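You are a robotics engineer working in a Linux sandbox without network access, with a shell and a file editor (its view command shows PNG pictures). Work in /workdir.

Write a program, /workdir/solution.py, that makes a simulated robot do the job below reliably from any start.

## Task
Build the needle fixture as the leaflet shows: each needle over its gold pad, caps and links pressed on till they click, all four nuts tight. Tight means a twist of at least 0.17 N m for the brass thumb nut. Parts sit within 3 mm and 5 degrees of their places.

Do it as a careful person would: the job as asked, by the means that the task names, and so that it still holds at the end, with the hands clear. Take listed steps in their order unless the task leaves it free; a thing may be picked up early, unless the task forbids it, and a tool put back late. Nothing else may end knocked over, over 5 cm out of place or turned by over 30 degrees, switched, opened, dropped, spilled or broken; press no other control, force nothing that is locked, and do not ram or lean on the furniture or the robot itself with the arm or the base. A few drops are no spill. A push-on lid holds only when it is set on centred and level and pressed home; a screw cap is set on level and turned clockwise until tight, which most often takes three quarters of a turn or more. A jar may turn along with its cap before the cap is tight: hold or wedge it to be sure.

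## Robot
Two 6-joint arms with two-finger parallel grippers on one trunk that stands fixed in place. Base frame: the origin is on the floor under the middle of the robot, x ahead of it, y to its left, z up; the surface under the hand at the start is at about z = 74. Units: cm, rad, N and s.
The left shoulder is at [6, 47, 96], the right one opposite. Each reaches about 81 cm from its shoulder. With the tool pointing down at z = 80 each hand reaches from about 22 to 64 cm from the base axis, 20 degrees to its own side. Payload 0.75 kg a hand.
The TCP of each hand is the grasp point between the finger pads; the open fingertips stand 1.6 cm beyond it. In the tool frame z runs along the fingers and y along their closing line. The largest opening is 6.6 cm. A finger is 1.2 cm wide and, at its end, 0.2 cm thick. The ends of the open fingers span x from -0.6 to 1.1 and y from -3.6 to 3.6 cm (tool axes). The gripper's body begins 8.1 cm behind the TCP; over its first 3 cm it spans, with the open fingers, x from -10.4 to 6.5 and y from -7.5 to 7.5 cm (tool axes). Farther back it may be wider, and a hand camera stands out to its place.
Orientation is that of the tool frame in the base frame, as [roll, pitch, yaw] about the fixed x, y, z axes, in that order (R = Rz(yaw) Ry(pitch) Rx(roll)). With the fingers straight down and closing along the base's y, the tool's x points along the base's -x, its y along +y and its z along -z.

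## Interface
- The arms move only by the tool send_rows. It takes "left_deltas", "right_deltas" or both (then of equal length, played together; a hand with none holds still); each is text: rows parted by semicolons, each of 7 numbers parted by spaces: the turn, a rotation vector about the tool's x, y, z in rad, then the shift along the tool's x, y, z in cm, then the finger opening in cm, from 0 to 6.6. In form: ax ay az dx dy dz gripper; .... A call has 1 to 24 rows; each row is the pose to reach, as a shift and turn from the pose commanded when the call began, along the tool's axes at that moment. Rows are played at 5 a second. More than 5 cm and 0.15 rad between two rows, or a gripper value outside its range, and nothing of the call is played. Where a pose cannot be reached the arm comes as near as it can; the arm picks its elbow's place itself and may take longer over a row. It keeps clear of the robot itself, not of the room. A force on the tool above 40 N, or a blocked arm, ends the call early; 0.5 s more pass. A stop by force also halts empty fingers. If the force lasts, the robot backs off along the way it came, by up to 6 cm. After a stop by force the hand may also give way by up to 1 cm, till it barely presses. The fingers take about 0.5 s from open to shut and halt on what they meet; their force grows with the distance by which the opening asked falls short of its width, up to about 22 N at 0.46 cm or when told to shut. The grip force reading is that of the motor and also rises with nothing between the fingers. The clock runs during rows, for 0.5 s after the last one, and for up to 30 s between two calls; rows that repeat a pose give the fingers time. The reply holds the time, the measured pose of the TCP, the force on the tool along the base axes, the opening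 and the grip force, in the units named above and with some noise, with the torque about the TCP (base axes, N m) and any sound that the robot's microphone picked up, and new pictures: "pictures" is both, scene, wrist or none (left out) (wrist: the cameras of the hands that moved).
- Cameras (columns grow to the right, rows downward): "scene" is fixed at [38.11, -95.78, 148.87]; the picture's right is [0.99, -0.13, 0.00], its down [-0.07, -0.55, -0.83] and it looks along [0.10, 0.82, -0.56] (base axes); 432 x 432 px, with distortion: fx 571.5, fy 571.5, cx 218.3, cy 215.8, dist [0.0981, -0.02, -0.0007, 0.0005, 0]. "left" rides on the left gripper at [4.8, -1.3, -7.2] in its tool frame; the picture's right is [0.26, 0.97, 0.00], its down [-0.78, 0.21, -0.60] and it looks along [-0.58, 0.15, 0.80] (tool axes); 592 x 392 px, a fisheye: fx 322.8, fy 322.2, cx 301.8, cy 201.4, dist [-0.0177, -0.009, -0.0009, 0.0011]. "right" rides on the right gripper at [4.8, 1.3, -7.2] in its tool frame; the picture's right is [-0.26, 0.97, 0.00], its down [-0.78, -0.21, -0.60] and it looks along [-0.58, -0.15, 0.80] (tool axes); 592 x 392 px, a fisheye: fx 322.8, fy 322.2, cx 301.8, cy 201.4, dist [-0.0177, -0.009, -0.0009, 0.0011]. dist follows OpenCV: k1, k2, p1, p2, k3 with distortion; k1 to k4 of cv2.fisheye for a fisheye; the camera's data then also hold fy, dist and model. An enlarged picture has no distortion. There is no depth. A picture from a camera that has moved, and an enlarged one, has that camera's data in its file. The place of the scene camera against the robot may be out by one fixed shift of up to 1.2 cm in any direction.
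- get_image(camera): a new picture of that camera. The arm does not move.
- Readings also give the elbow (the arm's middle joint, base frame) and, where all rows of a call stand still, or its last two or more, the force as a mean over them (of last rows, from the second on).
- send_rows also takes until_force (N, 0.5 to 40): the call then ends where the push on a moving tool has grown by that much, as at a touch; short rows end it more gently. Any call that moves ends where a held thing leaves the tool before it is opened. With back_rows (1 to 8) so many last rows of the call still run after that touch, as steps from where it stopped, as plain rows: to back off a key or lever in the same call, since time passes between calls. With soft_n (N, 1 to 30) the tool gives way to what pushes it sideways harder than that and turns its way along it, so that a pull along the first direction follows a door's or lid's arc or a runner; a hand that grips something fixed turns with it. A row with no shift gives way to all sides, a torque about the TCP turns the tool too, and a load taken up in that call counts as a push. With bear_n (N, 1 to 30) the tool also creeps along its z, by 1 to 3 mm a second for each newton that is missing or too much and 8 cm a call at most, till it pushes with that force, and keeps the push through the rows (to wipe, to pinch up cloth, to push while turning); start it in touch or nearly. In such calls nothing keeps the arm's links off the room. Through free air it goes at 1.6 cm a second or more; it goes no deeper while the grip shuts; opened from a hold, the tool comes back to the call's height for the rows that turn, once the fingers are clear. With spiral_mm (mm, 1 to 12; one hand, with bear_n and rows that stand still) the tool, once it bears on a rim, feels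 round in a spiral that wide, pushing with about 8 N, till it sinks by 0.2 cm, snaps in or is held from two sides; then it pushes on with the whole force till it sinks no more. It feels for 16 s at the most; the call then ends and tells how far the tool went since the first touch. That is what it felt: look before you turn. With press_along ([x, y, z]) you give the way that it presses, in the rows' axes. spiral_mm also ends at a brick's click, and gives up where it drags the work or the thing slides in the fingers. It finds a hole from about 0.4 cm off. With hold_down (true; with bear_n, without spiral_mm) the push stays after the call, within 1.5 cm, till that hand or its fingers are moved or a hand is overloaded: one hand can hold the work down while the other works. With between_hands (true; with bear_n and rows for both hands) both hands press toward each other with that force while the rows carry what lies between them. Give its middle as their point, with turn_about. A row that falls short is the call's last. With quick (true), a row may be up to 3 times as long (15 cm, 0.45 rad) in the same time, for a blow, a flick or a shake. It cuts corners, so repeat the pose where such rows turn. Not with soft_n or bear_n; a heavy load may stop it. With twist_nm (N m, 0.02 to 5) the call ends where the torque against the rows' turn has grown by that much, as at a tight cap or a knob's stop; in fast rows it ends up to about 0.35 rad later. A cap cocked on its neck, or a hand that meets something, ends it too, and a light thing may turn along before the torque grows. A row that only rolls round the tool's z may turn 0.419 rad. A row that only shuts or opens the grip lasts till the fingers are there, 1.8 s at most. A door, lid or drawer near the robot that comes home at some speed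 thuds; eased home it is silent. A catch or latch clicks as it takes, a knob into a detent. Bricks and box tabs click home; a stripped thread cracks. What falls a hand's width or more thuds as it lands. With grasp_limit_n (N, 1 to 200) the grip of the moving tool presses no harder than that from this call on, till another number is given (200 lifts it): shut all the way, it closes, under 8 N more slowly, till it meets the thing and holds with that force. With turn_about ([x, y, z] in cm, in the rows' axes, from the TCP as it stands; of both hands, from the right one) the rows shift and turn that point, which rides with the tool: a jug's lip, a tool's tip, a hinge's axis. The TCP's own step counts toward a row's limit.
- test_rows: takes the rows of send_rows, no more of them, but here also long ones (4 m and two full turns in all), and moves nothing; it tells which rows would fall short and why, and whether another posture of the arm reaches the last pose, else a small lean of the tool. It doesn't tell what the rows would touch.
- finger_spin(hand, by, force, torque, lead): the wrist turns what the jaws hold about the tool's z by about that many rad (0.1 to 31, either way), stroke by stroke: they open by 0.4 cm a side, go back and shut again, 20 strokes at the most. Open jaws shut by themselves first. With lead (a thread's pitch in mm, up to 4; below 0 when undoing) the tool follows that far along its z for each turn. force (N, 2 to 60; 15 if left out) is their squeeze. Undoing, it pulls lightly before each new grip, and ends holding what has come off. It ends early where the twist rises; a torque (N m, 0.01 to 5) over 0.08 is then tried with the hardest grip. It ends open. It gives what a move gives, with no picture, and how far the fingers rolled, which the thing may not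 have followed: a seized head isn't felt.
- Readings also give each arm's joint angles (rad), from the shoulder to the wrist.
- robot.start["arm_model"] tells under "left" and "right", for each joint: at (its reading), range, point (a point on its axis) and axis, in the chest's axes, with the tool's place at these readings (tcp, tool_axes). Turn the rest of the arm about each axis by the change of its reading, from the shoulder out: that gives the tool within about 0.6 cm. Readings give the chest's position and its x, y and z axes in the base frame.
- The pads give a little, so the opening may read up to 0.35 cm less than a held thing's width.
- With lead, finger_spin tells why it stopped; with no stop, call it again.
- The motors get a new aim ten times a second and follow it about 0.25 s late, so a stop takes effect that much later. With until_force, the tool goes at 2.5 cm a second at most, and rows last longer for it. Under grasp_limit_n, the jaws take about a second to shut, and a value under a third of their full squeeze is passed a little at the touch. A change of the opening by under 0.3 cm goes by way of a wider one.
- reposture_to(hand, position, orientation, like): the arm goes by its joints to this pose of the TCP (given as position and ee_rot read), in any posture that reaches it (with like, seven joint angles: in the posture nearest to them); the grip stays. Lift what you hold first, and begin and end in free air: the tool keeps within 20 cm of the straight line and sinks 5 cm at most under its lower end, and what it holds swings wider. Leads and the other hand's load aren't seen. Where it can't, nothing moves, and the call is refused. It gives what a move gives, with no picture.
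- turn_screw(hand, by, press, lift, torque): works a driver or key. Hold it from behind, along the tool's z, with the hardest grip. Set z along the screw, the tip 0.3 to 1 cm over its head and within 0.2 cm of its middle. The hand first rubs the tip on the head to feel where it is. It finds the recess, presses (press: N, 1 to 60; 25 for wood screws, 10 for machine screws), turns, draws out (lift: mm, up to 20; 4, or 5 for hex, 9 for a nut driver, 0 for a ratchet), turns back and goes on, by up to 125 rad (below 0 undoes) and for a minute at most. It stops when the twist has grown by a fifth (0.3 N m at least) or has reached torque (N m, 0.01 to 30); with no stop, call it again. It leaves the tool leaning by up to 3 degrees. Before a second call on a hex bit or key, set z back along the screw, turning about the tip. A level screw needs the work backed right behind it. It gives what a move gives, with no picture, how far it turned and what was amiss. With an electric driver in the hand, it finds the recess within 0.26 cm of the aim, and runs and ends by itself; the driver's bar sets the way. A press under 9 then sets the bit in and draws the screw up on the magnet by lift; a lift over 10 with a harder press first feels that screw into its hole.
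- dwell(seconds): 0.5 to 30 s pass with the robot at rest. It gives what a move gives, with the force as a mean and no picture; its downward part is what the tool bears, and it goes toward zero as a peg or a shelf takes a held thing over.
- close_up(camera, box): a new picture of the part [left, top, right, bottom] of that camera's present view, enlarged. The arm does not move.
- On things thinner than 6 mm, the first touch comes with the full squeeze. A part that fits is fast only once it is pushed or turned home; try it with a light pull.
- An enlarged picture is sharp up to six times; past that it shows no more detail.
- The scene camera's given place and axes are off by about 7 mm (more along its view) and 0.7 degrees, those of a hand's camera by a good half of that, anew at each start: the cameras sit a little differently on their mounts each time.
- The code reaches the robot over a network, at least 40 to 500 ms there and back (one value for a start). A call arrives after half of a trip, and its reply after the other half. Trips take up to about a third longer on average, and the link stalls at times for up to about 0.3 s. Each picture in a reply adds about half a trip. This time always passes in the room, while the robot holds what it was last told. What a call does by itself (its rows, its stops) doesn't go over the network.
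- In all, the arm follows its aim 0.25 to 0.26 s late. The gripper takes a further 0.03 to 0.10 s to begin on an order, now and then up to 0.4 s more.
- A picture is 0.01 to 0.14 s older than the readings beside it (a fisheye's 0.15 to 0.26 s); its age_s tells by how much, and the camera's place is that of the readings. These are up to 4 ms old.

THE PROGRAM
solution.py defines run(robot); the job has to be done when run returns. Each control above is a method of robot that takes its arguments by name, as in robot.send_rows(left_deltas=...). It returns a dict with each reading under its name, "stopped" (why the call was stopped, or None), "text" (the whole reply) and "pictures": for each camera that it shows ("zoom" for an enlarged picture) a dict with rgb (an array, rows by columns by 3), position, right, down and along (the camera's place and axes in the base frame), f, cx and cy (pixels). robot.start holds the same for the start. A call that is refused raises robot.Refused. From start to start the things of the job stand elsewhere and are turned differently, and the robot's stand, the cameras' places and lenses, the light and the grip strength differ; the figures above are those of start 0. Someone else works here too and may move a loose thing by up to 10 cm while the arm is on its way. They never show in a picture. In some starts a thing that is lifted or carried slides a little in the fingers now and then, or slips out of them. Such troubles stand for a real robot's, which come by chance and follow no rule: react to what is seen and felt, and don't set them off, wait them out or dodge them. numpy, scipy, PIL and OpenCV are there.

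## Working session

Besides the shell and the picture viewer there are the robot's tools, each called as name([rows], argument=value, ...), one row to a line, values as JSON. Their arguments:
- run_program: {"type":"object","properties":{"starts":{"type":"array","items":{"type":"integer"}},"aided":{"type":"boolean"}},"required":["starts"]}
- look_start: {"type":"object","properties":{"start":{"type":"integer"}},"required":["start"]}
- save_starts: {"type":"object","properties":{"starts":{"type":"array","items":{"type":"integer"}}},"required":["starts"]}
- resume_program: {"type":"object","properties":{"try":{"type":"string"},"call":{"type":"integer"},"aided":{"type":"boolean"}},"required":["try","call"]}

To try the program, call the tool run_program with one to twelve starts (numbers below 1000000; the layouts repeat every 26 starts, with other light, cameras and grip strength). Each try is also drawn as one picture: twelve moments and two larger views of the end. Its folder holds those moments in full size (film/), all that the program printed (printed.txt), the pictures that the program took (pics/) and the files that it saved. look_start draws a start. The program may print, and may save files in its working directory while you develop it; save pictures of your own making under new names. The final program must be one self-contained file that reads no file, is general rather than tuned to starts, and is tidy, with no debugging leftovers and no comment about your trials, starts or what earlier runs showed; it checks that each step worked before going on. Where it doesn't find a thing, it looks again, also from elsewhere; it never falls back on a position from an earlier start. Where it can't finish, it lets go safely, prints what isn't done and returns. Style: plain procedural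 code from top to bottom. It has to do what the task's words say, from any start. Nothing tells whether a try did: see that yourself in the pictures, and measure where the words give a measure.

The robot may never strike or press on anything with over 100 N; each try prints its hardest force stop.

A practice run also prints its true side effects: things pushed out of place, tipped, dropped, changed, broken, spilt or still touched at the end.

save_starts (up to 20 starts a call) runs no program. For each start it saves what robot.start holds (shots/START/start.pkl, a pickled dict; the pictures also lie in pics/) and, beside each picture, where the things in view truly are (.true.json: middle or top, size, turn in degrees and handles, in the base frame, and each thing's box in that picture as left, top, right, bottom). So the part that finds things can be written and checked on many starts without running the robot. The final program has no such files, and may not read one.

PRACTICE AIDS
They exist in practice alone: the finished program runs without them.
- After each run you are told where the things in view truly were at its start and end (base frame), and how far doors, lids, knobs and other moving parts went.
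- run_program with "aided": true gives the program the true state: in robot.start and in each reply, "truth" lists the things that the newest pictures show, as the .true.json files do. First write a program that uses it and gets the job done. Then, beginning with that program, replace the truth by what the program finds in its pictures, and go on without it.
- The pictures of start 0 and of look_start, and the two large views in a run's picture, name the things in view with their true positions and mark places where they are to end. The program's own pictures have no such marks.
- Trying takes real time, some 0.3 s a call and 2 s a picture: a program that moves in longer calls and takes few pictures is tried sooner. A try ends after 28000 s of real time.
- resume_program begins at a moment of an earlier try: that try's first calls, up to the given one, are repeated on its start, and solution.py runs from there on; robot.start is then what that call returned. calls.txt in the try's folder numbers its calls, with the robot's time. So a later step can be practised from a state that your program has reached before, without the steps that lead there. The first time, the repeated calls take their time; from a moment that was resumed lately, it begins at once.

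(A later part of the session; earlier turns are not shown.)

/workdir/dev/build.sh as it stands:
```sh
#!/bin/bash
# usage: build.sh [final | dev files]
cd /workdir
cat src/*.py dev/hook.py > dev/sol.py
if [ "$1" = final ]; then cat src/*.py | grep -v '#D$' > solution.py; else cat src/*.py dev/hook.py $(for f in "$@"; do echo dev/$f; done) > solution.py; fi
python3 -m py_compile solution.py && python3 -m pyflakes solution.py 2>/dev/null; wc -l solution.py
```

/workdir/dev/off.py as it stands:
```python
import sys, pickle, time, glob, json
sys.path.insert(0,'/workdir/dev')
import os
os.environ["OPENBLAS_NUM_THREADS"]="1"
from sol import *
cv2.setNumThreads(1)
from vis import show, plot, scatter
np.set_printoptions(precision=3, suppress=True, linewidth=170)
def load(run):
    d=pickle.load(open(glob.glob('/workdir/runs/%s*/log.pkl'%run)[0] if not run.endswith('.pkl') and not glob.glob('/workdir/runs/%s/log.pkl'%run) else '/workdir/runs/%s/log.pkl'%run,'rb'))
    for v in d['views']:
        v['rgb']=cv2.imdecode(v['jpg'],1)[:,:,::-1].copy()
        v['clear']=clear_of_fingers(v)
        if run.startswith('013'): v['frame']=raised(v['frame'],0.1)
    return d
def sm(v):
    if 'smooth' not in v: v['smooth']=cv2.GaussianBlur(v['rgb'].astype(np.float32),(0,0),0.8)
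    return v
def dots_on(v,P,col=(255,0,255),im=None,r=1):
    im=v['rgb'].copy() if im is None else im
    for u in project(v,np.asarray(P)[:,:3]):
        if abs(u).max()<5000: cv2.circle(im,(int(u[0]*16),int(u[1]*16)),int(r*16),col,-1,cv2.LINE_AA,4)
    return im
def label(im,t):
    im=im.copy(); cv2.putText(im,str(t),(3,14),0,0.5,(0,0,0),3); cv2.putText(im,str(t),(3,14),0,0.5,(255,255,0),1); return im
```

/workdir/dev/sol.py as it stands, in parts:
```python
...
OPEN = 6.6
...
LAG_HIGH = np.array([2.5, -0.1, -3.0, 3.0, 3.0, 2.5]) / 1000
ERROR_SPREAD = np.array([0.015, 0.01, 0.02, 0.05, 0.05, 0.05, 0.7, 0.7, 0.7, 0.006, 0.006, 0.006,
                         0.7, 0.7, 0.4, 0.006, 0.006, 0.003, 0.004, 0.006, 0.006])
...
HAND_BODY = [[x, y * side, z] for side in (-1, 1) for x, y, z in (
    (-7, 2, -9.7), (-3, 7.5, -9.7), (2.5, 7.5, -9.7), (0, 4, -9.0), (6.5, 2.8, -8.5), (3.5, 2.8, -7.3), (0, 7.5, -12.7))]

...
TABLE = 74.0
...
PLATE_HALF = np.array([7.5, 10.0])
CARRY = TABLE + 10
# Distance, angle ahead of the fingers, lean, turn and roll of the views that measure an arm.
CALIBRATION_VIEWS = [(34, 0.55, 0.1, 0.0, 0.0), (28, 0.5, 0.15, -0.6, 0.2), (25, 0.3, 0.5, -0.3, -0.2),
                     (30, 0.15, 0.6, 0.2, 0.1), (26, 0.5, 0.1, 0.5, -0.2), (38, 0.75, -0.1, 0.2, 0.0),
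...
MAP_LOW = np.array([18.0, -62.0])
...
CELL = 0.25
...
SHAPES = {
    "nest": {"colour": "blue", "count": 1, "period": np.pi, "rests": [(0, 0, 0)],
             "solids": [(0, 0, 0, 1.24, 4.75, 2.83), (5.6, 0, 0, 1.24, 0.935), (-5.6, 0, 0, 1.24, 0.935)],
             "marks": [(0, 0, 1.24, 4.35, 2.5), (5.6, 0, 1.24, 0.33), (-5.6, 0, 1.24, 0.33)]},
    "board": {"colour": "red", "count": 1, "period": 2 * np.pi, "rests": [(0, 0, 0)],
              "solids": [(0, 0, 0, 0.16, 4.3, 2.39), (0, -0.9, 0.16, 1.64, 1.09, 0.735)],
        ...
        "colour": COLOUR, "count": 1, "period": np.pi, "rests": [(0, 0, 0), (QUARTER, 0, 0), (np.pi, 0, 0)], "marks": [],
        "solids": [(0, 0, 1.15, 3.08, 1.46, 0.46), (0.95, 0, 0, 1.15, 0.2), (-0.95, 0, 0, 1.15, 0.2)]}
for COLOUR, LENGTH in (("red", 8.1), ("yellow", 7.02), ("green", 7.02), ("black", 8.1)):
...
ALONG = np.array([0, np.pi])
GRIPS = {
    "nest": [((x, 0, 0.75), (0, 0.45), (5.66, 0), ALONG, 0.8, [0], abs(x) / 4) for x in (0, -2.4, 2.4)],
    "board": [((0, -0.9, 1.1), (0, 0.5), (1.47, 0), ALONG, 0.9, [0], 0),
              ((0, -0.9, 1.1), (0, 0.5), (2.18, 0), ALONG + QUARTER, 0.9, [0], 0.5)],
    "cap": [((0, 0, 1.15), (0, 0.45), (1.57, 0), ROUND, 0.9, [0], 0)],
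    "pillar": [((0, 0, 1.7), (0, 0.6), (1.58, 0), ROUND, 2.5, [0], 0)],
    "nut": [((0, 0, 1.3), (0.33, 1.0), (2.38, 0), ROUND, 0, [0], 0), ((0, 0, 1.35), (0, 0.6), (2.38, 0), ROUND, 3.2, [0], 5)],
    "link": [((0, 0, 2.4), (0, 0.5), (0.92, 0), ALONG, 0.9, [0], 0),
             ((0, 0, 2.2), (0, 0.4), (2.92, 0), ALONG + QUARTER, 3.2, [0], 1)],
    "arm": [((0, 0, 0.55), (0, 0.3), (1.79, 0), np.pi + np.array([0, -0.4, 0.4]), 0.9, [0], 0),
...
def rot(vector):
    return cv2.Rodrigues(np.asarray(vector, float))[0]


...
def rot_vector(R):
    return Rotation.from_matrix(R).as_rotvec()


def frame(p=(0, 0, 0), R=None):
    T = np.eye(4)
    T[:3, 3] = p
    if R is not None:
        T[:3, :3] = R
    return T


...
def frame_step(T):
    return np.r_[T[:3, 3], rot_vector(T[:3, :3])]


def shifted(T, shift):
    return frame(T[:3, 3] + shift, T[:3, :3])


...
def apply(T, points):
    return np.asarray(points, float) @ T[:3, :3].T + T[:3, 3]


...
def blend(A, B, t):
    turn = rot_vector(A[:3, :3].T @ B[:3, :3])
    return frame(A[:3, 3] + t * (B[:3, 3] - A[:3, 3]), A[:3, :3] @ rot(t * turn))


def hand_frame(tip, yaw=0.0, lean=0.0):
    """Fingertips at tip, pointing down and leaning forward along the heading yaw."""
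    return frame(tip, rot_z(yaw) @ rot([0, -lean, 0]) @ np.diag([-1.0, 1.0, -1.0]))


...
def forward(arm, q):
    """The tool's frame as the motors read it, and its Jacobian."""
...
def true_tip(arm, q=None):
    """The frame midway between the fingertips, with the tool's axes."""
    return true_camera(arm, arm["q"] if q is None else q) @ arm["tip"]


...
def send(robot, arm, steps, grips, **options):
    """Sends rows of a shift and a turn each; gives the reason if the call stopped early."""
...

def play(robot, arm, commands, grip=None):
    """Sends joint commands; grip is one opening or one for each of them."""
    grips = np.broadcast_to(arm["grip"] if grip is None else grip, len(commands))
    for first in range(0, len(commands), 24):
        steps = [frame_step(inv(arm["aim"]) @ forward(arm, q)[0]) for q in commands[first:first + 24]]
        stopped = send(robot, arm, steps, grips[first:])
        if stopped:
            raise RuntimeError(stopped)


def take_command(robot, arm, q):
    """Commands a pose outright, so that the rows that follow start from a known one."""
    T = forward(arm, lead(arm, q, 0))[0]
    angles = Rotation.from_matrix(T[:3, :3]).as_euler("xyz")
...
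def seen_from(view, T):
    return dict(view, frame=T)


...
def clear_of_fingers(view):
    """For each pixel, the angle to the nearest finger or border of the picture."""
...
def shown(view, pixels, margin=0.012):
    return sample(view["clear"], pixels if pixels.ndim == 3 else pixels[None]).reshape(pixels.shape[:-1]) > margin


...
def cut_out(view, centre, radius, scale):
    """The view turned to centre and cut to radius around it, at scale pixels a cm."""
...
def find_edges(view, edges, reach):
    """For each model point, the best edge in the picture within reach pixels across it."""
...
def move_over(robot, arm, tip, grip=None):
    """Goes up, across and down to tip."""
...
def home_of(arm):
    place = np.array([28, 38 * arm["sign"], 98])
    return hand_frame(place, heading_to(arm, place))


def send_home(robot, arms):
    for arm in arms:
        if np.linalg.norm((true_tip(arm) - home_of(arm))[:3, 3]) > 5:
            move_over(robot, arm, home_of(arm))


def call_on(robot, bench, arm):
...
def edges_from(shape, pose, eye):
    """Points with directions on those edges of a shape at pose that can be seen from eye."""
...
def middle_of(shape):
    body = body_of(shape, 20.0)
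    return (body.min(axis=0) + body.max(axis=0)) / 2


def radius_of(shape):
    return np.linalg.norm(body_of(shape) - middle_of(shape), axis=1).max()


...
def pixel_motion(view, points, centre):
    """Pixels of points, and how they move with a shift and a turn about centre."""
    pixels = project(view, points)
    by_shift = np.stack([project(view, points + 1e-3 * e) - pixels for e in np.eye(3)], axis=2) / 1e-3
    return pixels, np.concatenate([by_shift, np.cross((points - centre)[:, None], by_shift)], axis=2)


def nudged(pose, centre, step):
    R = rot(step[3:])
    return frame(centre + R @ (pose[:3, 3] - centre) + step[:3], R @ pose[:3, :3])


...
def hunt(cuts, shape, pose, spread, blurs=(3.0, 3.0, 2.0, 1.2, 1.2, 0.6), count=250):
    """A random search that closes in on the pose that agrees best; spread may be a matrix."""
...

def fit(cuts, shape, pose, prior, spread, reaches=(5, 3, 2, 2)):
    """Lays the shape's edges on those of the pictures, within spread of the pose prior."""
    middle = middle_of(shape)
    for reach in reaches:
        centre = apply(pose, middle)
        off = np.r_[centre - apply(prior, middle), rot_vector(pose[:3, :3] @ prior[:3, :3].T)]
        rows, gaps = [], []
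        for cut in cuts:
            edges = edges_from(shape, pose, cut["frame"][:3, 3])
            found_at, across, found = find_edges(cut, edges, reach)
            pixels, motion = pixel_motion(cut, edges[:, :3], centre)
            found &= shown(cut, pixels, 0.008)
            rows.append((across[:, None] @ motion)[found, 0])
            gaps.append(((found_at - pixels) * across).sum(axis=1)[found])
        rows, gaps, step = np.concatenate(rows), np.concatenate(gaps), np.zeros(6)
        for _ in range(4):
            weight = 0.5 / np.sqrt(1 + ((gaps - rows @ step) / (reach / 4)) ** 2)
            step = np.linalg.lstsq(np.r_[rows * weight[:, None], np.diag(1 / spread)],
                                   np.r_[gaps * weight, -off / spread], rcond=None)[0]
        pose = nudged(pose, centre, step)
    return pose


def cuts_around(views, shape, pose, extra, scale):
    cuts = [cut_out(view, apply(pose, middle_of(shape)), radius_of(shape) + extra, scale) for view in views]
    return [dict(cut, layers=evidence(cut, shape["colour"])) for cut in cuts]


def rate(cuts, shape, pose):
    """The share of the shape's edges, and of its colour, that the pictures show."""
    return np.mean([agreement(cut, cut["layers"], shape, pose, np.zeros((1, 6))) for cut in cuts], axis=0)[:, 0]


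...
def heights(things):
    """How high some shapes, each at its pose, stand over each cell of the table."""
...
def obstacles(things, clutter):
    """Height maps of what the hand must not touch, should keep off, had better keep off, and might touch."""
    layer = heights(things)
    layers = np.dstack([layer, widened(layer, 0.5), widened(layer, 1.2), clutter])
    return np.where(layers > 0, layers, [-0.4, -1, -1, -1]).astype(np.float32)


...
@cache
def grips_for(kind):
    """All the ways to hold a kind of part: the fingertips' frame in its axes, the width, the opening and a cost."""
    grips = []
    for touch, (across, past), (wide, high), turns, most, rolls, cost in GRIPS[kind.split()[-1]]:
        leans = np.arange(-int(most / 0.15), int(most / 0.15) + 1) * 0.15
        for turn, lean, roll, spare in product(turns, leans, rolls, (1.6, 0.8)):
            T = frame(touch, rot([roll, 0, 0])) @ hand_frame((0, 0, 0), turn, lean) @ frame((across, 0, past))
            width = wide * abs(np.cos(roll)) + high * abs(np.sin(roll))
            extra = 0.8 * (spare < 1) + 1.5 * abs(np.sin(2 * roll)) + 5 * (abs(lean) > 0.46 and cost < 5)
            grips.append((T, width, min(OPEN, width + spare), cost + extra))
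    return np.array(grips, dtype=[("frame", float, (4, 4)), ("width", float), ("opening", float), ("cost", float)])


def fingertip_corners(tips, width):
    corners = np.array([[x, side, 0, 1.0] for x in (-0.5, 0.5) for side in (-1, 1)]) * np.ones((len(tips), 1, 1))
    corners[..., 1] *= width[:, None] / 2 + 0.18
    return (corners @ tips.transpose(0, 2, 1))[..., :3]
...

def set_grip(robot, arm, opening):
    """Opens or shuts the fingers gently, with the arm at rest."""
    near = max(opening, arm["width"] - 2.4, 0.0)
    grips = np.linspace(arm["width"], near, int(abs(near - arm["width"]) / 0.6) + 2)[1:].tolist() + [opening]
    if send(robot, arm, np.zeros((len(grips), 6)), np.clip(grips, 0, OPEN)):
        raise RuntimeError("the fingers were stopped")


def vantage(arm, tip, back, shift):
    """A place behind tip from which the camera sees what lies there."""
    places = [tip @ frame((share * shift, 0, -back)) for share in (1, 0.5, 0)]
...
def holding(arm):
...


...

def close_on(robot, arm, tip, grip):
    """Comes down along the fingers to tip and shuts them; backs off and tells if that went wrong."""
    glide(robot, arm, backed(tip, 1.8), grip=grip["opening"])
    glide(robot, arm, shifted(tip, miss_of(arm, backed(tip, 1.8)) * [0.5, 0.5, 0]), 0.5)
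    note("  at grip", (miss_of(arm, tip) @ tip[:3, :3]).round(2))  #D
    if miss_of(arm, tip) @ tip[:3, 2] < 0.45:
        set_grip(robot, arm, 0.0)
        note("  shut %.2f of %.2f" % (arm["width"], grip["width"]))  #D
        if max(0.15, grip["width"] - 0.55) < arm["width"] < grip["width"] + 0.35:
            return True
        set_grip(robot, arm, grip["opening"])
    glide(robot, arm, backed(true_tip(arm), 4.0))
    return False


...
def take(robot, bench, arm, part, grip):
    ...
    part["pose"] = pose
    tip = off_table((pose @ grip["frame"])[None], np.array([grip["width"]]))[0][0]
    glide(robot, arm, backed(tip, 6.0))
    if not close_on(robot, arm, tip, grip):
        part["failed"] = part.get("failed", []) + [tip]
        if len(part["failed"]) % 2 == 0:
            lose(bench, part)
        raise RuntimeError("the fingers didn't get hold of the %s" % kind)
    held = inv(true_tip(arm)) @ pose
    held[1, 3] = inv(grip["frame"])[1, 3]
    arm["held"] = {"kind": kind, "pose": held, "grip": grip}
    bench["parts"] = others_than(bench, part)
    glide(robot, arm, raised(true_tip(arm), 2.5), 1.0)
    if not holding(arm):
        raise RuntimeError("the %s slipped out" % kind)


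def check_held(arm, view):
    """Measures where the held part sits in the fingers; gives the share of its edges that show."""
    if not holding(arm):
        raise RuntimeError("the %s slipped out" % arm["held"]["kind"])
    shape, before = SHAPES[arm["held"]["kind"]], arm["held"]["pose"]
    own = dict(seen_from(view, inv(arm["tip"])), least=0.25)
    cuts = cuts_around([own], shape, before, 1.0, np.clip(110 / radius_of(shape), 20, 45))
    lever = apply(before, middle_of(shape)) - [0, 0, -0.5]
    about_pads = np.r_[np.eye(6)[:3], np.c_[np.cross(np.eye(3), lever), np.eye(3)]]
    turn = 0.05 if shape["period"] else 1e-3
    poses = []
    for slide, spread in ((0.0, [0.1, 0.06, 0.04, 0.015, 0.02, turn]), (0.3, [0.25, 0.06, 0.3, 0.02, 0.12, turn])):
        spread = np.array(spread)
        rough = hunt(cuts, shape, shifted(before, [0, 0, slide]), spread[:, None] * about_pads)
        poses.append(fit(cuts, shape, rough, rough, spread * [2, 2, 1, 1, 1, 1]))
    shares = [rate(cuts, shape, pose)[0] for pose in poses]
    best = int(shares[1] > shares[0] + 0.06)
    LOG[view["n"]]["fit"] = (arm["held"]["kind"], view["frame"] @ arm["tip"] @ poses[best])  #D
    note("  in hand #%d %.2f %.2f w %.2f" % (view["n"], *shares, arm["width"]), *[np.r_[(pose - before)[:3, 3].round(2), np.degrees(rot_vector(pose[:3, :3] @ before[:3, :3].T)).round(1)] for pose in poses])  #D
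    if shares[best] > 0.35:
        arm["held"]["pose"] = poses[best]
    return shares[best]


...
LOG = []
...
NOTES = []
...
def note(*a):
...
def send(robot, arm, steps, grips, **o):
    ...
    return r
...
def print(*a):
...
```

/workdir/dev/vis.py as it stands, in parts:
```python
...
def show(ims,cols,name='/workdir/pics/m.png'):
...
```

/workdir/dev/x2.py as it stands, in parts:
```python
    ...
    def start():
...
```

```bash
cd /workdir; cp -r src /tmp/src_018; python3 - <<'EOF'
import re
def sub(f, a, b, n=1):
    p='/workdir/src/'+f; s=open(p).read()
    assert s.count(a)>=1, (f,a)
    assert n!=1 or s.count(a)==1, (f,a,s.count(a))
    open(p,'w').write(s.replace(a,b))
open('/workdir/dev/ed.py','w').write('''def sub(f, a, b, n=1):
    p='/workdir/src/'+f; s=open(p).read()
    assert s.count(a)>=1, (f,a)
    assert n!=1 or s.count(a)==1, (f,a,s.count(a))
    open(p,'w').write(s.replace(a,b))
def fn(f, name, text):
    import re
    p='/workdir/src/'+f; s=open(p).read()
    m=re.search(r'^(@cache\\n)?def %s\\(.*?(?=\\n\\n\\n|\\Z)' % name, s, re.S|re.M)
    assert m, name
    new=text.strip('\\n')
    end=m.end()
    if not new: s=s[:m.start()].rstrip('\\n')+('\\n\\n\\n' if not s[:m.start()].rstrip('\\n').split('\\n')[-1].startswith('# --') else '\\n\\n')+s[end:].lstrip('\\n')
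    else: s=s[:m.start()]+new+s[end:]
    open(p,'w').write(s.rstrip('\\n')+'\\n')
''')
EOF
cd dev; python3 - <<'EOF'
from ed import *
sub('03_parts.py','[(0, 0, 1.15, 3.08, 1.46, 0.46), (0.95, 0, 0, 1.15, 0.2), (-0.95, 0, 0, 1.15, 0.2)]','[(0, 0, 1.13, 3.07, 1.47, 0.53), (0.95, 0, 0, 1.13, 0.15), (-0.95, 0, 0, 1.13, 0.15)]')
sub('04_steps.py','(0.92, 0), ALONG','(1.08, 0), ALONG')
sub('04_steps.py','(2.92, 0), ALONG','(2.98, 0), ALONG')
sub('00_head.py','''    (-7, 2, -9.7), (-3, 7.5, -9.7), (2.5, 7.5, -9.7), (0, 4, -9.0), (6.5, 2.8, -8.5), (3.5, 2.8, -7.3), (0, 7.5, -12.7))]''',
'''    (-10.4, 2, -11), (-7, 2, -9.7), (-3, 7.5, -9.7), (2.5, 7.5, -9.7), (0, 4, -9.0), (6.5, 2.8, -8.5), (3.5, 2.8, -7.3),
    (0, 7.5, -12.7))]''')
sub('00_head.py','ERROR_SPREAD =','STIFFNESS = 28500\nERROR_SPREAD =')
sub('00_head.py','CARRY = TABLE + 10\n','CARRY = TABLE + 10\nOWN_STAND = 24.0\n')
sub('55_map.py','''    layer = heights(things)
    layers =''','''    layer = heights(things)
    layer[:int((OWN_STAND - MAP_LOW[0]) / CELL)] = 10
    layers =''')
fn('20_arm.py','play','''
def play(robot, arm, commands, grip=None):
    """Sends joint commands, with more rows before the first if that is far off."""
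    poses = [forward(arm, q)[0] for q in commands]
    gap = frame_step(inv(arm["aim"]) @ poses[0])
    count = int(max(np.linalg.norm(gap[:3]) / 4.5, np.linalg.norm(gap[3:]) / 0.14)) + 1
    poses = [blend(arm["aim"], poses[0], i / count) for i in range(1, count)] + poses
    for first in range(0, len(poses), 24):
        steps = [frame_step(inv(arm["aim"]) @ pose) for pose in poses[first:first + 24]]
        stopped = send(robot, arm, steps, [arm["grip"] if grip is None else grip] * len(steps))
        if stopped:
            raise RuntimeError(stopped)
''')
sub('45_start.py','''            move_over(robot, arm, home_of(arm))
''','''            move_over(robot, arm, home_of(arm))
            arm["adrift"] = True
''')
fn('50_shapes.py','fit','''
def fit(cuts, shape, pose, prior, spread, reaches=(5, 3, 2, 2)):
    """Lays the shape's edges on those of the pictures, within spread of the pose prior; spread may be a matrix."""
    middle, root = middle_of(shape), np.diag(spread) if np.ndim(spread) == 1 else spread
    for reach in reaches:
        centre = apply(pose, middle)
        off = np.r_[centre - apply(prior, middle), rot_vector(pose[:3, :3] @ prior[:3, :3].T)] @ np.linalg.pinv(root)
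        rows, gaps = [], []
        for cut in cuts:
            edges = edges_from(shape, pose, cut["frame"][:3, 3])
            found_at, across, found = find_edges(cut, edges, reach)
            pixels, motion = pixel_motion(cut, edges[:, :3], centre)
            found &= shown(cut, pixels, 0.008)
            rows.append((across[:, None] @ motion)[found, 0] @ root.T)
            gaps.append(((found_at - pixels) * across).sum(axis=1)[found])
        rows, gaps, step = np.concatenate(rows), np.concatenate(gaps), np.zeros(len(root))
        for _ in range(4):
            weight = 0.5 / np.sqrt(1 + ((gaps - rows @ step) / (reach / 4)) ** 2)
            step = np.linalg.lstsq(np.r_[rows * weight[:, None], np.eye(len(root))], np.r_[gaps * weight, -off], rcond=None)[0]
        pose = nudged(pose, centre, step @ root)
    return pose
''')
fn('60_plan.py','grips_for','''
@cache
def grips_for(kind):
    """All the ways to hold a kind of part, in its axes; swivel is an axis about which the pads leave it free."""
    grips = []
    for touch, (across, past), (wide, high), turns, most, rolls, cost in GRIPS[kind.split()[-1]]:
        leans = np.arange(-int(most / 0.15), int(most / 0.15) + 1) * 0.15
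        for turn, lean, roll, spare in product(turns, leans, rolls, (1.6, 0.8)):
            T = frame(touch, rot([roll, 0, 0])) @ hand_frame((0, 0, 0), turn, lean) @ frame((across, 0, past))
            width, askew = wide * abs(np.cos(roll)) + high * abs(np.sin(roll)), abs(np.sin(2 * roll))
            extra = 0.8 * (spare < 1) + 1.5 * askew + 5 * (abs(lean) > 0.46 and cost < 5)
            swivel = (askew > 0.1, 0, "arm" in kind and not high)
            grips.append((T, touch, swivel, width, min(OPEN, width + spare), cost + extra))
    return np.array(grips, dtype=[("frame", float, (4, 4)), ("touch", float, 3), ("swivel", float, 3),
                                  ("width", float), ("opening", float), ("cost", float)])
''')
fn('70_carry.py','set_grip','''
def set_grip(robot, arm, opening):
    """Opens or shuts the fingers gently, with the arm at rest."""
    for _ in range(3):
        near = max(opening, arm["width"] - 2.4, 0.0)
        grips = np.linspace(arm["width"], near, int(abs(near - arm["width"]) / 0.6) + 2)[1:].tolist() + [opening]
        if not send(robot, arm, np.zeros((len(grips), 6)), np.clip(grips, 0, OPEN)):
            return
    raise RuntimeError("the fingers were stopped")
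''')
sub('70_carry.py','''def close_on(''','''def between_pads(grip, pose):
    """The pose nearest to this one that a part can have between the shut fingers."""
    nominal = inv(grip["frame"])[:3, :3]
    axes = np.array([[0, 1, 0], nominal @ grip["swivel"]])
    pitch, swivel = axes * (rot_vector(pose[:3, :3] @ nominal.T) @ np.linalg.pinv(axes))[:, None]
    touch = np.clip(apply(pose, grip["touch"]), [-9, -0.06, -9], [9, 0.06, 9])
    return frame(touch, rot(pitch) @ rot(swivel) @ nominal) @ frame(-grip["touch"])


def close_on(''')
sub('70_carry.py','''    held = inv(true_tip(arm)) @ pose
    held[1, 3] = inv(grip["frame"])[1, 3]
    arm["held"] = {"kind": kind, "pose": held, "grip": grip}
''','''    held = between_pads(grip, inv(true_tip(arm)) @ pose)
    held[1, 3] -= apply(held, grip["touch"])[1]
    arm["held"] = {"kind": kind, "pose": held, "grip": grip}
''')
fn('70_carry.py','check_held','''
def check_held(arm, view):
    """Measures where the held part sits in the fingers, and whether it has slid; gives the share of its edges that show."""
    if not holding(arm):
        raise RuntimeError("the %s slipped out" % arm["held"]["kind"])
    shape, before, grip = SHAPES[arm["held"]["kind"]], arm["held"]["pose"], arm["held"]["grip"]
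    own = dict(seen_from(view, inv(arm["tip"])), least=0.25)
    cuts = cuts_around([own], shape, before, 1.0, np.clip(110 / radius_of(shape), 20, 45))
    axes = np.array([[0, 1, 0], before[:3, :3] @ grip["swivel"]])
    motions = np.r_[np.eye(6)[:3], np.c_[np.cross(axes, before[:3, :3] @ (middle_of(shape) - grip["touch"])), axes]]
    poses = []
    for slide, spread in ((0.0, [0.1, 0.03, 0.0, 0.015, 0.05]), (0.3, [0.25, 0.03, 0.3, 0.12, 0.15])):
        search = np.array(spread)[:, None] * motions
        rough = hunt(cuts, shape, shifted(before, [0, 0, slide]), search)
        poses.append(between_pads(grip, fit(cuts, shape, rough, rough, search)))
    shares = [rate(cuts, shape, pose)[0] for pose in poses]
    best = int(shares[1] > shares[0] + 0.06)
    LOG[view["n"]]["fit"] = (arm["held"]["kind"], view["frame"] @ arm["tip"] @ poses[best])  #D
    note("  in hand #%d %.2f %.2f w %.2f" % (view["n"], *shares, arm["width"]), *[np.r_[(apply(pose, grip["touch"]) - apply(inv(grip["frame"]), grip["touch"])).round(2), np.degrees(rot_vector(pose[:3, :3] @ grip["frame"][:3, :3])).round(1)] for pose in poses])  #D
    if shares[best] > 0.35:
        arm["held"]["pose"] = poses[best]
    return shares[best]
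''')
EOF
cat > h2.py <<'EOF'
from off import *
import sol, collections
R=collections.defaultdict(list); ims=[]
for f in sorted(glob.glob('/workdir/runs/%s*/log.pkl'%sys.argv[1])):
    d=pickle.load(open(f,'rb')); cur=None
    for v in d['views']:
        if v['held'] and 'fit' in v and sys.argv[2] in v['held']['kind']:
            k=v['held']['kind']; g=v['held']['grip']; G=grips_for(k)
            g=G[np.abs(G['frame']-g['frame']).sum(axis=(1,2)).argmin()]
            if cur is None or v['n']!=last+1:
                p=between_pads(g,v['held']['pose']); p[1,3]-=apply(p,g['touch'])[1]
                cur=dict(kind=k,pose=p,grip=g); print('--',f.split('/')[3],v['side'],k,(apply(p,g['touch'])-apply(inv(g['frame']),g['touch'])).round(2))
            last=v['n']
            v['rgb']=cv2.imdecode(v['jpg'],1)[:,:,::-1].copy(); v['clear']=clear_of_fingers(v)
            arm=dict(held=cur,tip=v['tip'],width=v['width'])
            sol.LOG=collections.defaultdict(dict)
            try: check_held(arm,v); print(NOTES[-1][10:])
            except RuntimeError as e: print(e)
EOF
cd ..; dev/build.sh; python3 dev/h2.py 018 link | head -130
```

```text
2268 solution.py
-- 018_start0 left red link [-0.07  0.    0.01]
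  in hand #77 0.42 0.47 w 0.98 [-0.17  0.06  0.01  0.   -2.2  -0.  ] [-0.27  0.06 -0.    0.   -9.3   0.  ]
  in hand #78 0.42 0.45 w 0.98 [-0.23  0.06  0.02  0.   -5.4   0.  ] [-0.26  0.06 -0.01  0.   -9.2   0.  ]
  in hand #79 0.44 0.36 w 0.98 [-0.24  0.06  0.02  0.   -7.6   0.  ] [-0.56  0.06  0.97  0.   -9.2   0.  ]
-- 018_start0 left black link [ 0.02  0.   -0.02]
  in hand #83 0.49 0.54 w 1.00 [ 0.07  0.06 -0.02  0.   -0.1   0.  ] [0.06 0.06 0.07 0.   1.1  0.  ]
-- 018_start0 left black link [ 0.12 -0.   -0.05]
  in hand #90 0.45 0.49 w 2.91 [ 0.03  0.01 -0.05  0.    0.8   0.  ] [-0.12  0.06  0.35  0.    0.6   0.  ]
-- 018_start0 left black link [ 0.06 -0.    0.17]
  in hand #92 0.75 0.67 w 2.93 [-0.02 -0.05  0.17 -0.    3.3   0.  ] [-0.36  0.06  0.93  0.   -1.8  -0.  ]
-- 018_start0 right black link [-0.05  0.   -0.06]
  in hand #94 0.27 0.55 w 0.99 [-0.07  0.06 -0.06  0.   -0.4   0.  ] [-0.29 -0.02  0.29  0.    0.2   0.  ]
  in hand #95 0.53 0.32 w 0.99 [-0.21  0.04  0.29  0.    0.7  -0.  ] [-0.59 -0.06  0.93  0.   -8.6   0.  ]
  in hand #96 0.45 0.49 w 0.99 [-0.21  0.04  0.29  0.    0.1  -0.  ] [-0.33 -0.04  0.63  0.    0.6  -0.  ]
  in hand #97 0.46 0.63 w 0.99 [-0.19  0.04  0.29  0.   -1.6  -0.  ] [-0.35 -0.04  0.65  0.   -0.6   0.  ]
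  in hand #98 0.49 0.37 w 0.99 [-0.37 -0.06  0.65  0.   -1.9  -0.  ] [-0.58 -0.06  0.93  0.   -8.8   0.  ]
  in hand #99 0.40 0.61 w 0.99 [-0.52 -0.06  0.65  0.   -7.    0.  ] [ -0.35  -0.01   0.34   0.   -10.2    0.  ]
  in hand #100 0.42 0.46 w 0.99 [ -0.32  -0.06   0.34   0.   -10.5   -0.  ] [ -0.36  -0.06   0.44   0.   -11.2    0.  ]
  in hand #101 0.43 0.45 w 1.00 [ -0.59  -0.06   0.34   0.   -12.5    0.  ] [ -0.57  -0.06   0.3    0.   -12.4    0.  ]
-- 018_start0 right black link [0.05 0.   0.14]
  in hand #103 0.54 0.70 w 1.02 [-0.    0.06  0.14  0.    0.4   0.  ] [-0.17 -0.01  0.6   0.    0.7   0.  ]
  in hand #104 0.59 0.58 w 1.02 [-0.16 -0.03  0.6   0.    0.9   0.  ] [-0.15 -0.02  0.59  0.    0.9   0.  ]
  in hand #105 0.54 0.52 w 1.02 [-0.15 -0.03  0.6   0.    0.8   0.  ] [-0.13 -0.02  0.56  0.    1.7   0.  ]
  in hand #106 0.66 0.66 w 1.02 [-0.15 -0.01  0.6   0.    1.2   0.  ] [-0.13 -0.    0.54  0.    1.3   0.  ]
  in hand #107 0.65 0.65 w 1.02 [-0.15 -0.02  0.6   0.    1.    0.  ] [-0.14 -0.02  0.58  0.    1.3   0.  ]
  in hand #108 0.84 0.86 w 1.02 [-0.16 -0.01  0.6   0.    1.2   0.  ] [-0.17 -0.02  0.64  0.    1.2   0.  ]
-- 018_start13 left red link [-0.22  0.    0.13]
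  in hand #52 0.76 0.76 w 1.00 [-0.32  0.04  0.13  0.    0.2   0.  ] [-0.31  0.04  0.11  0.    0.4   0.  ]
-- 018_start13 left black link [ 0.11  0.   -0.1 ]
  in hand #54 0.72 0.79 w 1.00 [-0.06  0.01 -0.1   0.   -1.3   0.  ] [-0.11  0.03  0.05  0.   -1.7   0.  ]
-- 018_start13 left red link [0.08 0.   0.03]
  in hand #94 0.70 0.81 w 0.97 [0.17 0.05 0.03 0.   0.   0.  ] [0.04 0.06 0.43 0.   0.   0.  ]
-- 018_start13 left red link [0.16 0.   0.09]
  in hand #96 0.71 0.70 w 0.97 [0.14 0.03 0.09 0.   0.2  0.  ] [ 0.03  0.06  0.47  0.   -0.3   0.  ]
-- 018_start13 left red link [0.03 0.   0.47]
  in hand #98 0.52 0.71 w 0.97 [0.05 0.06 0.47 0.   3.1  0.  ] [0.18 0.06 0.23 0.   0.4  0.  ]
-- 018_start13 left black link [-0.03  0.   -0.03]
  in hand #102 0.71 0.68 w 0.99 [-0.09  0.01 -0.03  0.   -0.7   0.  ] [-0.29  0.05  0.31  0.   -4.1   0.  ]
  in hand #103 0.62 0.63 w 0.99 [-0.11  0.01 -0.03  0.   -0.8   0.  ] [-0.33  0.05  0.36  0.   -5.4   0.  ]
  in hand #104 0.62 0.65 w 0.99 [-0.12  0.01 -0.03  0.   -1.1   0.  ] [-0.27  0.05  0.28  0.   -3.6   0.  ]
  in hand #105 0.62 0.64 w 0.99 [-0.11  0.01 -0.03  0.   -0.9   0.  ] [-0.31  0.06  0.33  0.   -4.6   0.  ]
-- 018_start13 left black link [-0.25  0.    0.26]
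  in hand #107 0.50 0.62 w 1.01 [-0.26  0.06  0.27  0.   17.4   0.  ] [-0.2   0.04  0.02  0.   18.3   0.  ]
-- 018_start13 left black link [-0.16  0.   -0.02]
  in hand #109 0.64 0.63 w 1.01 [-0.16  0.02 -0.02  0.   17.5   0.  ] [-0.17  0.03  0.02  0.   17.3   0.  ]
-- 018_start13 left black link [-0.15  0.    0.03]
  in hand #111 0.44 0.68 w 1.01 [-0.21  0.06  0.04  0.   21.6   0.  ] [-0.07  0.02 -0.42  0.   29.5   0.  ]
  in hand #112 0.78 0.78 w 1.01 [-0.04  0.03 -0.42  0.   27.9   0.  ] [-0.07  0.04 -0.35  0.   27.7   0.  ]
-- 018_start13 left black link [ 0.01  0.   -0.14]
  in hand #114 0.73 0.74 w 1.01 [-0.02  0.02 -0.14  0.   -3.    0.  ] [-0.03  0.02 -0.1   0.   -3.1   0.  ]
  in hand #115 0.68 0.70 w 1.01 [-0.02  0.02 -0.14  0.   -2.9   0.  ] [-0.03  0.02 -0.1   0.   -2.9   0.  ]
-- 018_start13 left black link [ 0.01  0.   -0.13]
  in hand #117 0.68 0.70 w 1.01 [-0.01  0.01 -0.13  0.   -3.3   0.  ] [-0.03  0.02 -0.1   0.   -2.8   0.  ]
  in hand #118 0.64 0.66 w 1.01 [-0.02  0.01 -0.13  0.   -3.6   0.  ] [-0.06  0.03 -0.06  0.   -3.5   0.  ]
  in hand #119 0.71 0.61 w 1.01 [-0.02  0.01 -0.13  0.   -2.9   0.  ] [-0.17  0.06  0.11  0.   -6.4   0.  ]
-- 018_start13 left black link [ 0.02  0.   -0.17]
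  in hand #121 0.39 0.60 w 1.00 [-0.02  0.06 -0.17  0.   -0.8   0.  ] [ 0.33  0.03 -0.7   0.    5.2   0.  ]
  in hand #122 0.64 0.62 w 1.00 [ 0.35  0.02 -0.7   0.    2.2   0.  ] [ 0.27  0.04 -0.56  0.    0.4   0.  ]
  in hand #123 0.76 0.76 w 0.99 [ 0.4   0.04 -0.7   0.    3.3   0.  ] [ 0.42  0.04 -0.73  0.    3.    0.  ]
-- 018_start13 left black link [-0.04  0.   -0.07]
  in hand #126 0.78 0.83 w 0.96 [-0.05  0.02 -0.07  0.   -2.3   0.  ] [-0.12  0.04  0.07  0.   -2.6   0.  ]
  in hand #127 0.68 0.67 w 0.96 [-0.05  0.02 -0.07  0.   -2.    0.  ] [-0.07  0.03 -0.02  0.   -1.6   0.  ]
  in hand #128 0.71 0.64 w 0.96 [-0.05  0.02 -0.07  0.   -1.6   0.  ] [-0.18  0.05  0.14  0.   -4.5   0.  ]
  in hand #129 0.71 0.69 w 0.96 [-0.06  0.02 -0.07  0.   -2.3   0.  ] [-0.09  0.03  0.02  0.   -2.3   0.  ]
-- 018_start17 right black link [-0.1   0.    0.07]
  in hand #117 0.78 0.77 w 0.98 [-0.05 -0.02  0.07  0.   -0.8   0.  ] [-0.06 -0.02  0.11  0.   -0.3   0.  ]
-- 018_start17 left red link [-0.04  0.   -0.01]
  in hand #135 0.74 0.76 w 1.01 [-0.05  0.06 -0.01  0.   -0.1   0.  ] [-0.04  0.05 -0.07  0.    1.4   0.  ]
-- 018_start17 left red link [ 0.9  -0.    0.69]
  in hand #142 0.66 0.55 w 2.89 [ 0.61  0.06  0.69 -0.   -0.7   0.  ] [ 0.53  0.06  0.9  -0.   -0.9   0.  ]
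-- 018_start3 left red link [ 0.05  0.   -0.08]
  in hand #86 0.54 0.68 w 1.01 [ 0.07  0.06 -0.08  0.    3.2   0.  ] [ 0.14  0.06 -0.37  0.    0.5   0.  ]
  in hand #87 0.59 0.72 w 1.01 [ 0.19  0.06 -0.37  0.    4.1   0.  ] [ 0.11  0.05 -0.33  0.    0.3   0.  ]
  in hand #88 0.76 0.66 w 1.01 [ 0.13  0.04 -0.33  0.    2.3   0.  ] [ 0.19  0.06 -0.39  0.    6.2   0.  ]
  in hand #89 0.71 0.69 w 1.01 [ 0.14  0.04 -0.33  0.    3.1   0.  ] [ 0.18  0.04 -0.36 -0.    6.2   0.  ]
  in hand #90 0.71 0.64 w 1.01 [ 0.12  0.06 -0.33  0.    1.9   0.  ] [ 0.13  0.05 -0.34  0.    0.5   0.  ]
  in hand #91 0.74 0.70 w 1.01 [ 0.13  0.05 -0.33  0.    1.5   0.  ] [ 0.12  0.05 -0.32  0.    0.6   0.  ]
  in hand #92 0.78 0.76 w 1.01 [ 0.14  0.04 -0.33  0.    2.9   0.  ] [ 0.19  0.03 -0.38 -0.    5.6   0.  ]
  in hand #93 0.76 0.70 w 1.01 [ 0.13  0.05 -0.33  0.    2.3   0.  ] [ 0.13  0.05 -0.33  0.    0.8   0.  ]
-- 018_start3 right red link [-0.07 -0.    0.3 ]
  in hand #100 0.63 0.66 w 2.89 [-0.05  0.03  0.3   0.    0.    0.  ] [-0.23 -0.06  0.6  -0.   -1.4  -0.  ]
-- 018_start3 left red link [-0.16  0.    0.2 ]
  in hand #102 0.73 0.68 w 2.86 [0.02 0.   0.2  0.   0.1  0.  ] [-0.1 -0.   0.7  0.  16.1  0. ]
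-- 018_start3 right red link [-0.07  0.    0.07]
  in hand #104 0.67 0.63 w 1.01 [ 0.06  0.02  0.07  0.   -1.9   0.  ] [-0.14 -0.04  0.34  0.    0.2   0.  ]
-- 018_start3 right red link [0.02 0.   0.15]
  in hand #106 0.69 0.70 w 1.01 [ 0.02  0.    0.15  0.   -2.6   0.  ] [-0.03 -0.02  0.24  0.   -2.1   0.  ]
-- 018_start3 right red link [0.12 0.   0.04]
  in hand #108 0.67 0.74 w 1.01 [ 0.05  0.02  0.04  0.   -2.3   0.  ] [-0.05 -0.02  0.24  0.   -1.4   0.  ]
-- 018_start3 right red link [-0.01  0.   -0.16]
  in hand #110 0.56 0.65 w 1.01 [ 0.01  0.02 -0.16  0.   15.3   0.  ] [-0.13  0.    0.21  0.   12.8   0.  ]
-- 018_start3 right red link [ 0.04  0.   -0.18]
  in hand #112 0.58 0.65 w 1.01 [ 0.01  0.03 -0.17  0.   14.1   0.  ] [-0.11 -0.01  0.18  0.   13.    0.  ]
-- 018_start3 right red link [0.31 0.   0.23]
  in hand #114 0.32 0.70 w 1.01 [ 0.15  0.03  0.23  0.   22.8   0.  ] [-0.12  0.01 -0.17  0.   28.8   0.  ]
-- 018_start3 right red link [ 0.73  0.   -0.04]
  in hand #116 0.16 0.36 w 1.01 [ 0.29 -0.06 -0.04  0.   28.4   0.  ] [ 0.94  0.06  1.07  0.   27.1   0.  ]
  in hand #117 0.27 0.22 w 1.01 [ 0.9  -0.05  1.07  0.   25.7   0.  ] [ 0.48 -0.06  2.08  0.   25.    0.  ]
-- 018_start3 right red link [ 0.15 -0.    0.23]
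  in hand #124 0.75 0.77 w 2.89 [ 0.2   0.03  0.23  0.   -1.3   0.  ] [ 0.28  0.03  0.07 -0.   -0.1   0.  ]
-- 018_start5 right red link [-0.09  0.   -0.  ]
  in hand #74 0.63 0.64 w 1.01 [-0.14  0.06  0.    0.   -1.2   0.  ] [-0.17  0.04  0.07  0.   -1.2   0.  ]
-- 018_start5 right red link [-0.13  0.    0.04]
  in hand #76 0.55 0.56 w 1.01 [-0.15  0.04  0.04  0.   -2.   -0.  ] [-0.2   0.03  0.11  0.    0.5   0.  ]
-- 018_start5 right red link [-0.14  0.    0.06]
  in hand #78 0.64 0.63 w 1.01 [-0.16  0.02  0.06  0.   -2.   -0.  ] [-0.24 -0.01  0.16  0.    0.2   0.  ]
-- 018_start5 right red link [-0.18  0.    0.12]
  in hand #80 0.57 0.58 w 1.01 [-0.2   0.02  0.12  0.   -2.4   0.  ] [-0.18  0.02  0.1   0.   -1.3   0.  ]
  in hand #81 0.39 0.76 w 1.01 [-0.01 -0.06  0.12  0.   -1.9  -0.  ] [ 0.18  0.02 -0.29  0.    5.9   0.  ]
-- 018_start5 right red link [0.17 0.   0.06]
  in hand #84 0.64 0.68 w 1.02 [ 0.22  0.01  0.06  0.   -2.6   0.  ] [ 0.17 -0.    0.13  0.   -3.8   0.  ]
-- 018_start5 right red link [0.19 0.   0.05]
  in hand #86 0.53 0.56 w 1.02 [ 0.23  0.    0.05  0.   -3.1   0.  ] [ 0.15 -0.03  0.17  0.   -5.1   0.  ]
-- 018_start5 right red link [0.22 0.   0.02]
  in hand #88 0.39 0.59 w 0.98 [ 0.39 -0.06  0.02  0.    4.    0.  ] [ 0.5  -0.01 -0.54  0.    6.    0.  ]
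  in hand #89 0.64 0.65 w 0.98 [ 0.56 -0.04 -0.54  0.    4.2   0.  ] [ 0.49 -0.02 -0.6   0.   10.2   0.  ]
  in hand #90 0.45 0.75 w 1.02 [ 0.36 -0.06 -0.54  0.    8.2   0.  ] [ 0.37 -0.03 -0.86  0.   19.4   0.  ]
-- 018_start5 left red link [-0.01  0.    0.28]
  in hand #95 0.74 0.63 w 2.90 [ 0.11 -0.    0.28  0.    1.    0.  ] [-0.2   0.01  1.14  0.    5.9   0.  ]
-- 018_start5 right red link [ 0.08  0.   -0.09]
  in hand #98 0.68 0.68 w 1.00 [ 0.06  0.02 -0.09  0.   -1.4   0.  ] [-0.05 -0.01  0.08  0.   -1.    0.  ]
-- 018_start5 right red link [ 0.08  0.   -0.03]
  in hand #100 0.62 0.61 w 1.00 [ 0.06  0.01 -0.03  0.   -2.7   0.  ] [ 0.05 -0.    0.    0.   -2.3   0.  ]
-- 018_start5 right red link [ 0.08  0.   -0.04]
  in hand #102 0.61 0.62 w 1.00 [ 0.06  0.01 -0.04  0.   -2.3   0.  ] [ 0.04 -0.    0.02  0.   -2.4   0.  ]
  in hand #103 0.62 0.56 w 1.00 [ 0.06  0.02 -0.04  0.   -2.2   0.  ] [-0.01 -0.04  0.14  0.   -2.3   0.  ]
  in hand #104 0.68 0.69 w 1.00 [ 0.05  0.01 -0.03  0.   -2.9   0.  ] [ 0.03 -0.01  0.03  0.   -2.5   0.  ]
  in hand #105 0.71 0.71 w 1.00 [ 0.06  0.02 -0.03  0.   -2.1   0.  ] [ 0.05  0.01 -0.01  0.   -2.1   0.  ]
  in hand #106 0.58 0.64 w 1.00 [-0.03 -0.01 -0.03  0.    2.5   0.  ] [-0.02 -0.01 -0.2   0.   10.4   0.  ]
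  in hand #107 0.72 0.69 w 1.00 [-0.03 -0.   -0.2   0.    9.2   0.  ] [-0.03 -0.01 -0.19  0.    9.5   0.  ]
```

```bash
cd /workdir/dev; cat > h3.py <<'EOF'
from off import *
import sol, collections
ims=[]
for arg in sys.argv[1:]:
    run,sel=arg.split(':'); d=pickle.load(open('/workdir/runs/%s/log.pkl'%run.replace('/','_start'),'rb')); cur=None
    for n in sel.split(','):
        v=d['views'][int(n)]; k=v['held']['kind']; g=v['held']['grip']; G=grips_for(k)
        g=G[np.abs(G['frame']-g['frame']).sum(axis=(1,2)).argmin()]
        p=between_pads(g,v['held']['pose']); p[1,3]-=apply(p,g['touch'])[1]
        if cur is None or v['n']!=last+1: cur=dict(kind=k,pose=p,grip=g)
        last=v['n']
        v['rgb']=cv2.imdecode(v['jpg'],1)[:,:,::-1].copy(); v['clear']=clear_of_fingers(v)
        sol.LOG=collections.defaultdict(dict); check_held(dict(held=cur,tip=v['tip'],width=v['width']),v); print(NOTES[-1][10:])
        own=seen_from(v,inv(v['tip'])); S=SHAPES[k]; r=radius_of(S)+0.9
        c=cut_out(own,apply(cur['pose'],middle_of(S)),r,200/r); c['rgb']=(255*(c['rgb'].clip(0,255)/255)**0.7).astype(np.uint8)
        ims.append(label(dots_on(c,edges_from(S,cur['pose'],c['frame'][:3,3]),r=1.0,col=(0,255,0)),run+' '+n))
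show(ims,4)
EOF
python3 h3.py 018/0:77,78,79,94,95,103,104,108 018/13:94,102 018/3:86,87
```

```text
  in hand #77 0.42 0.47 w 0.98 [-0.17  0.06  0.01  0.   -2.2  -0.  ] [-0.27  0.06 -0.    0.   -9.3   0.  ]
  in hand #78 0.42 0.45 w 0.98 [-0.23  0.06  0.02  0.   -5.4   0.  ] [-0.26  0.06 -0.01  0.   -9.2   0.  ]
  in hand #79 0.44 0.36 w 0.98 [-0.24  0.06  0.02  0.   -7.6   0.  ] [-0.56  0.06  0.97  0.   -9.2   0.  ]
  in hand #94 0.33 0.24 w 0.99 [-0.08  0.06 -0.06  0.   -1.1  -0.  ] [-0.59 -0.06  1.35  0.   -0.6   0.  ]
  in hand #95 0.29 0.57 w 0.99 [-0.07  0.06 -0.06  0.    0.8  -0.  ] [-0.31 -0.02  0.59  0.    1.5   0.  ]
  in hand #103 0.53 0.70 w 1.02 [-0.01  0.06  0.14  0.    0.2   0.  ] [-0.17 -0.01  0.6   0.    0.7   0.  ]
  in hand #104 0.59 0.58 w 1.02 [-0.16 -0.03  0.6   0.    0.9   0.  ] [-0.15 -0.02  0.58  0.    0.9   0.  ]
  in hand #108 0.18 0.83 w 1.02 [ 0.54  0.06  0.21  0.   -1.    0.  ] [-0.17 -0.02  0.63  0.    1.2   0.  ]
  in hand #94 0.67 0.81 w 0.97 [ 0.17  0.06  0.03  0.   -0.1   0.  ] [0.04 0.06 0.44 0.   0.1  0.  ]
  in hand #102 0.70 0.71 w 0.99 [-0.09  0.01 -0.03  0.   -0.8   0.  ] [-0.17  0.04  0.14  0.   -1.5   0.  ]
  in hand #86 0.57 0.64 w 1.01 [ 0.05  0.06 -0.08  0.    0.7   0.  ] [ 0.13  0.06 -0.36 -0.    0.2   0.  ]
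  in hand #87 0.66 0.69 w 1.01 [ 0.13  0.04 -0.36  0.    1.8   0.  ] [ 0.11  0.05 -0.32  0.    0.4   0.  ]
```

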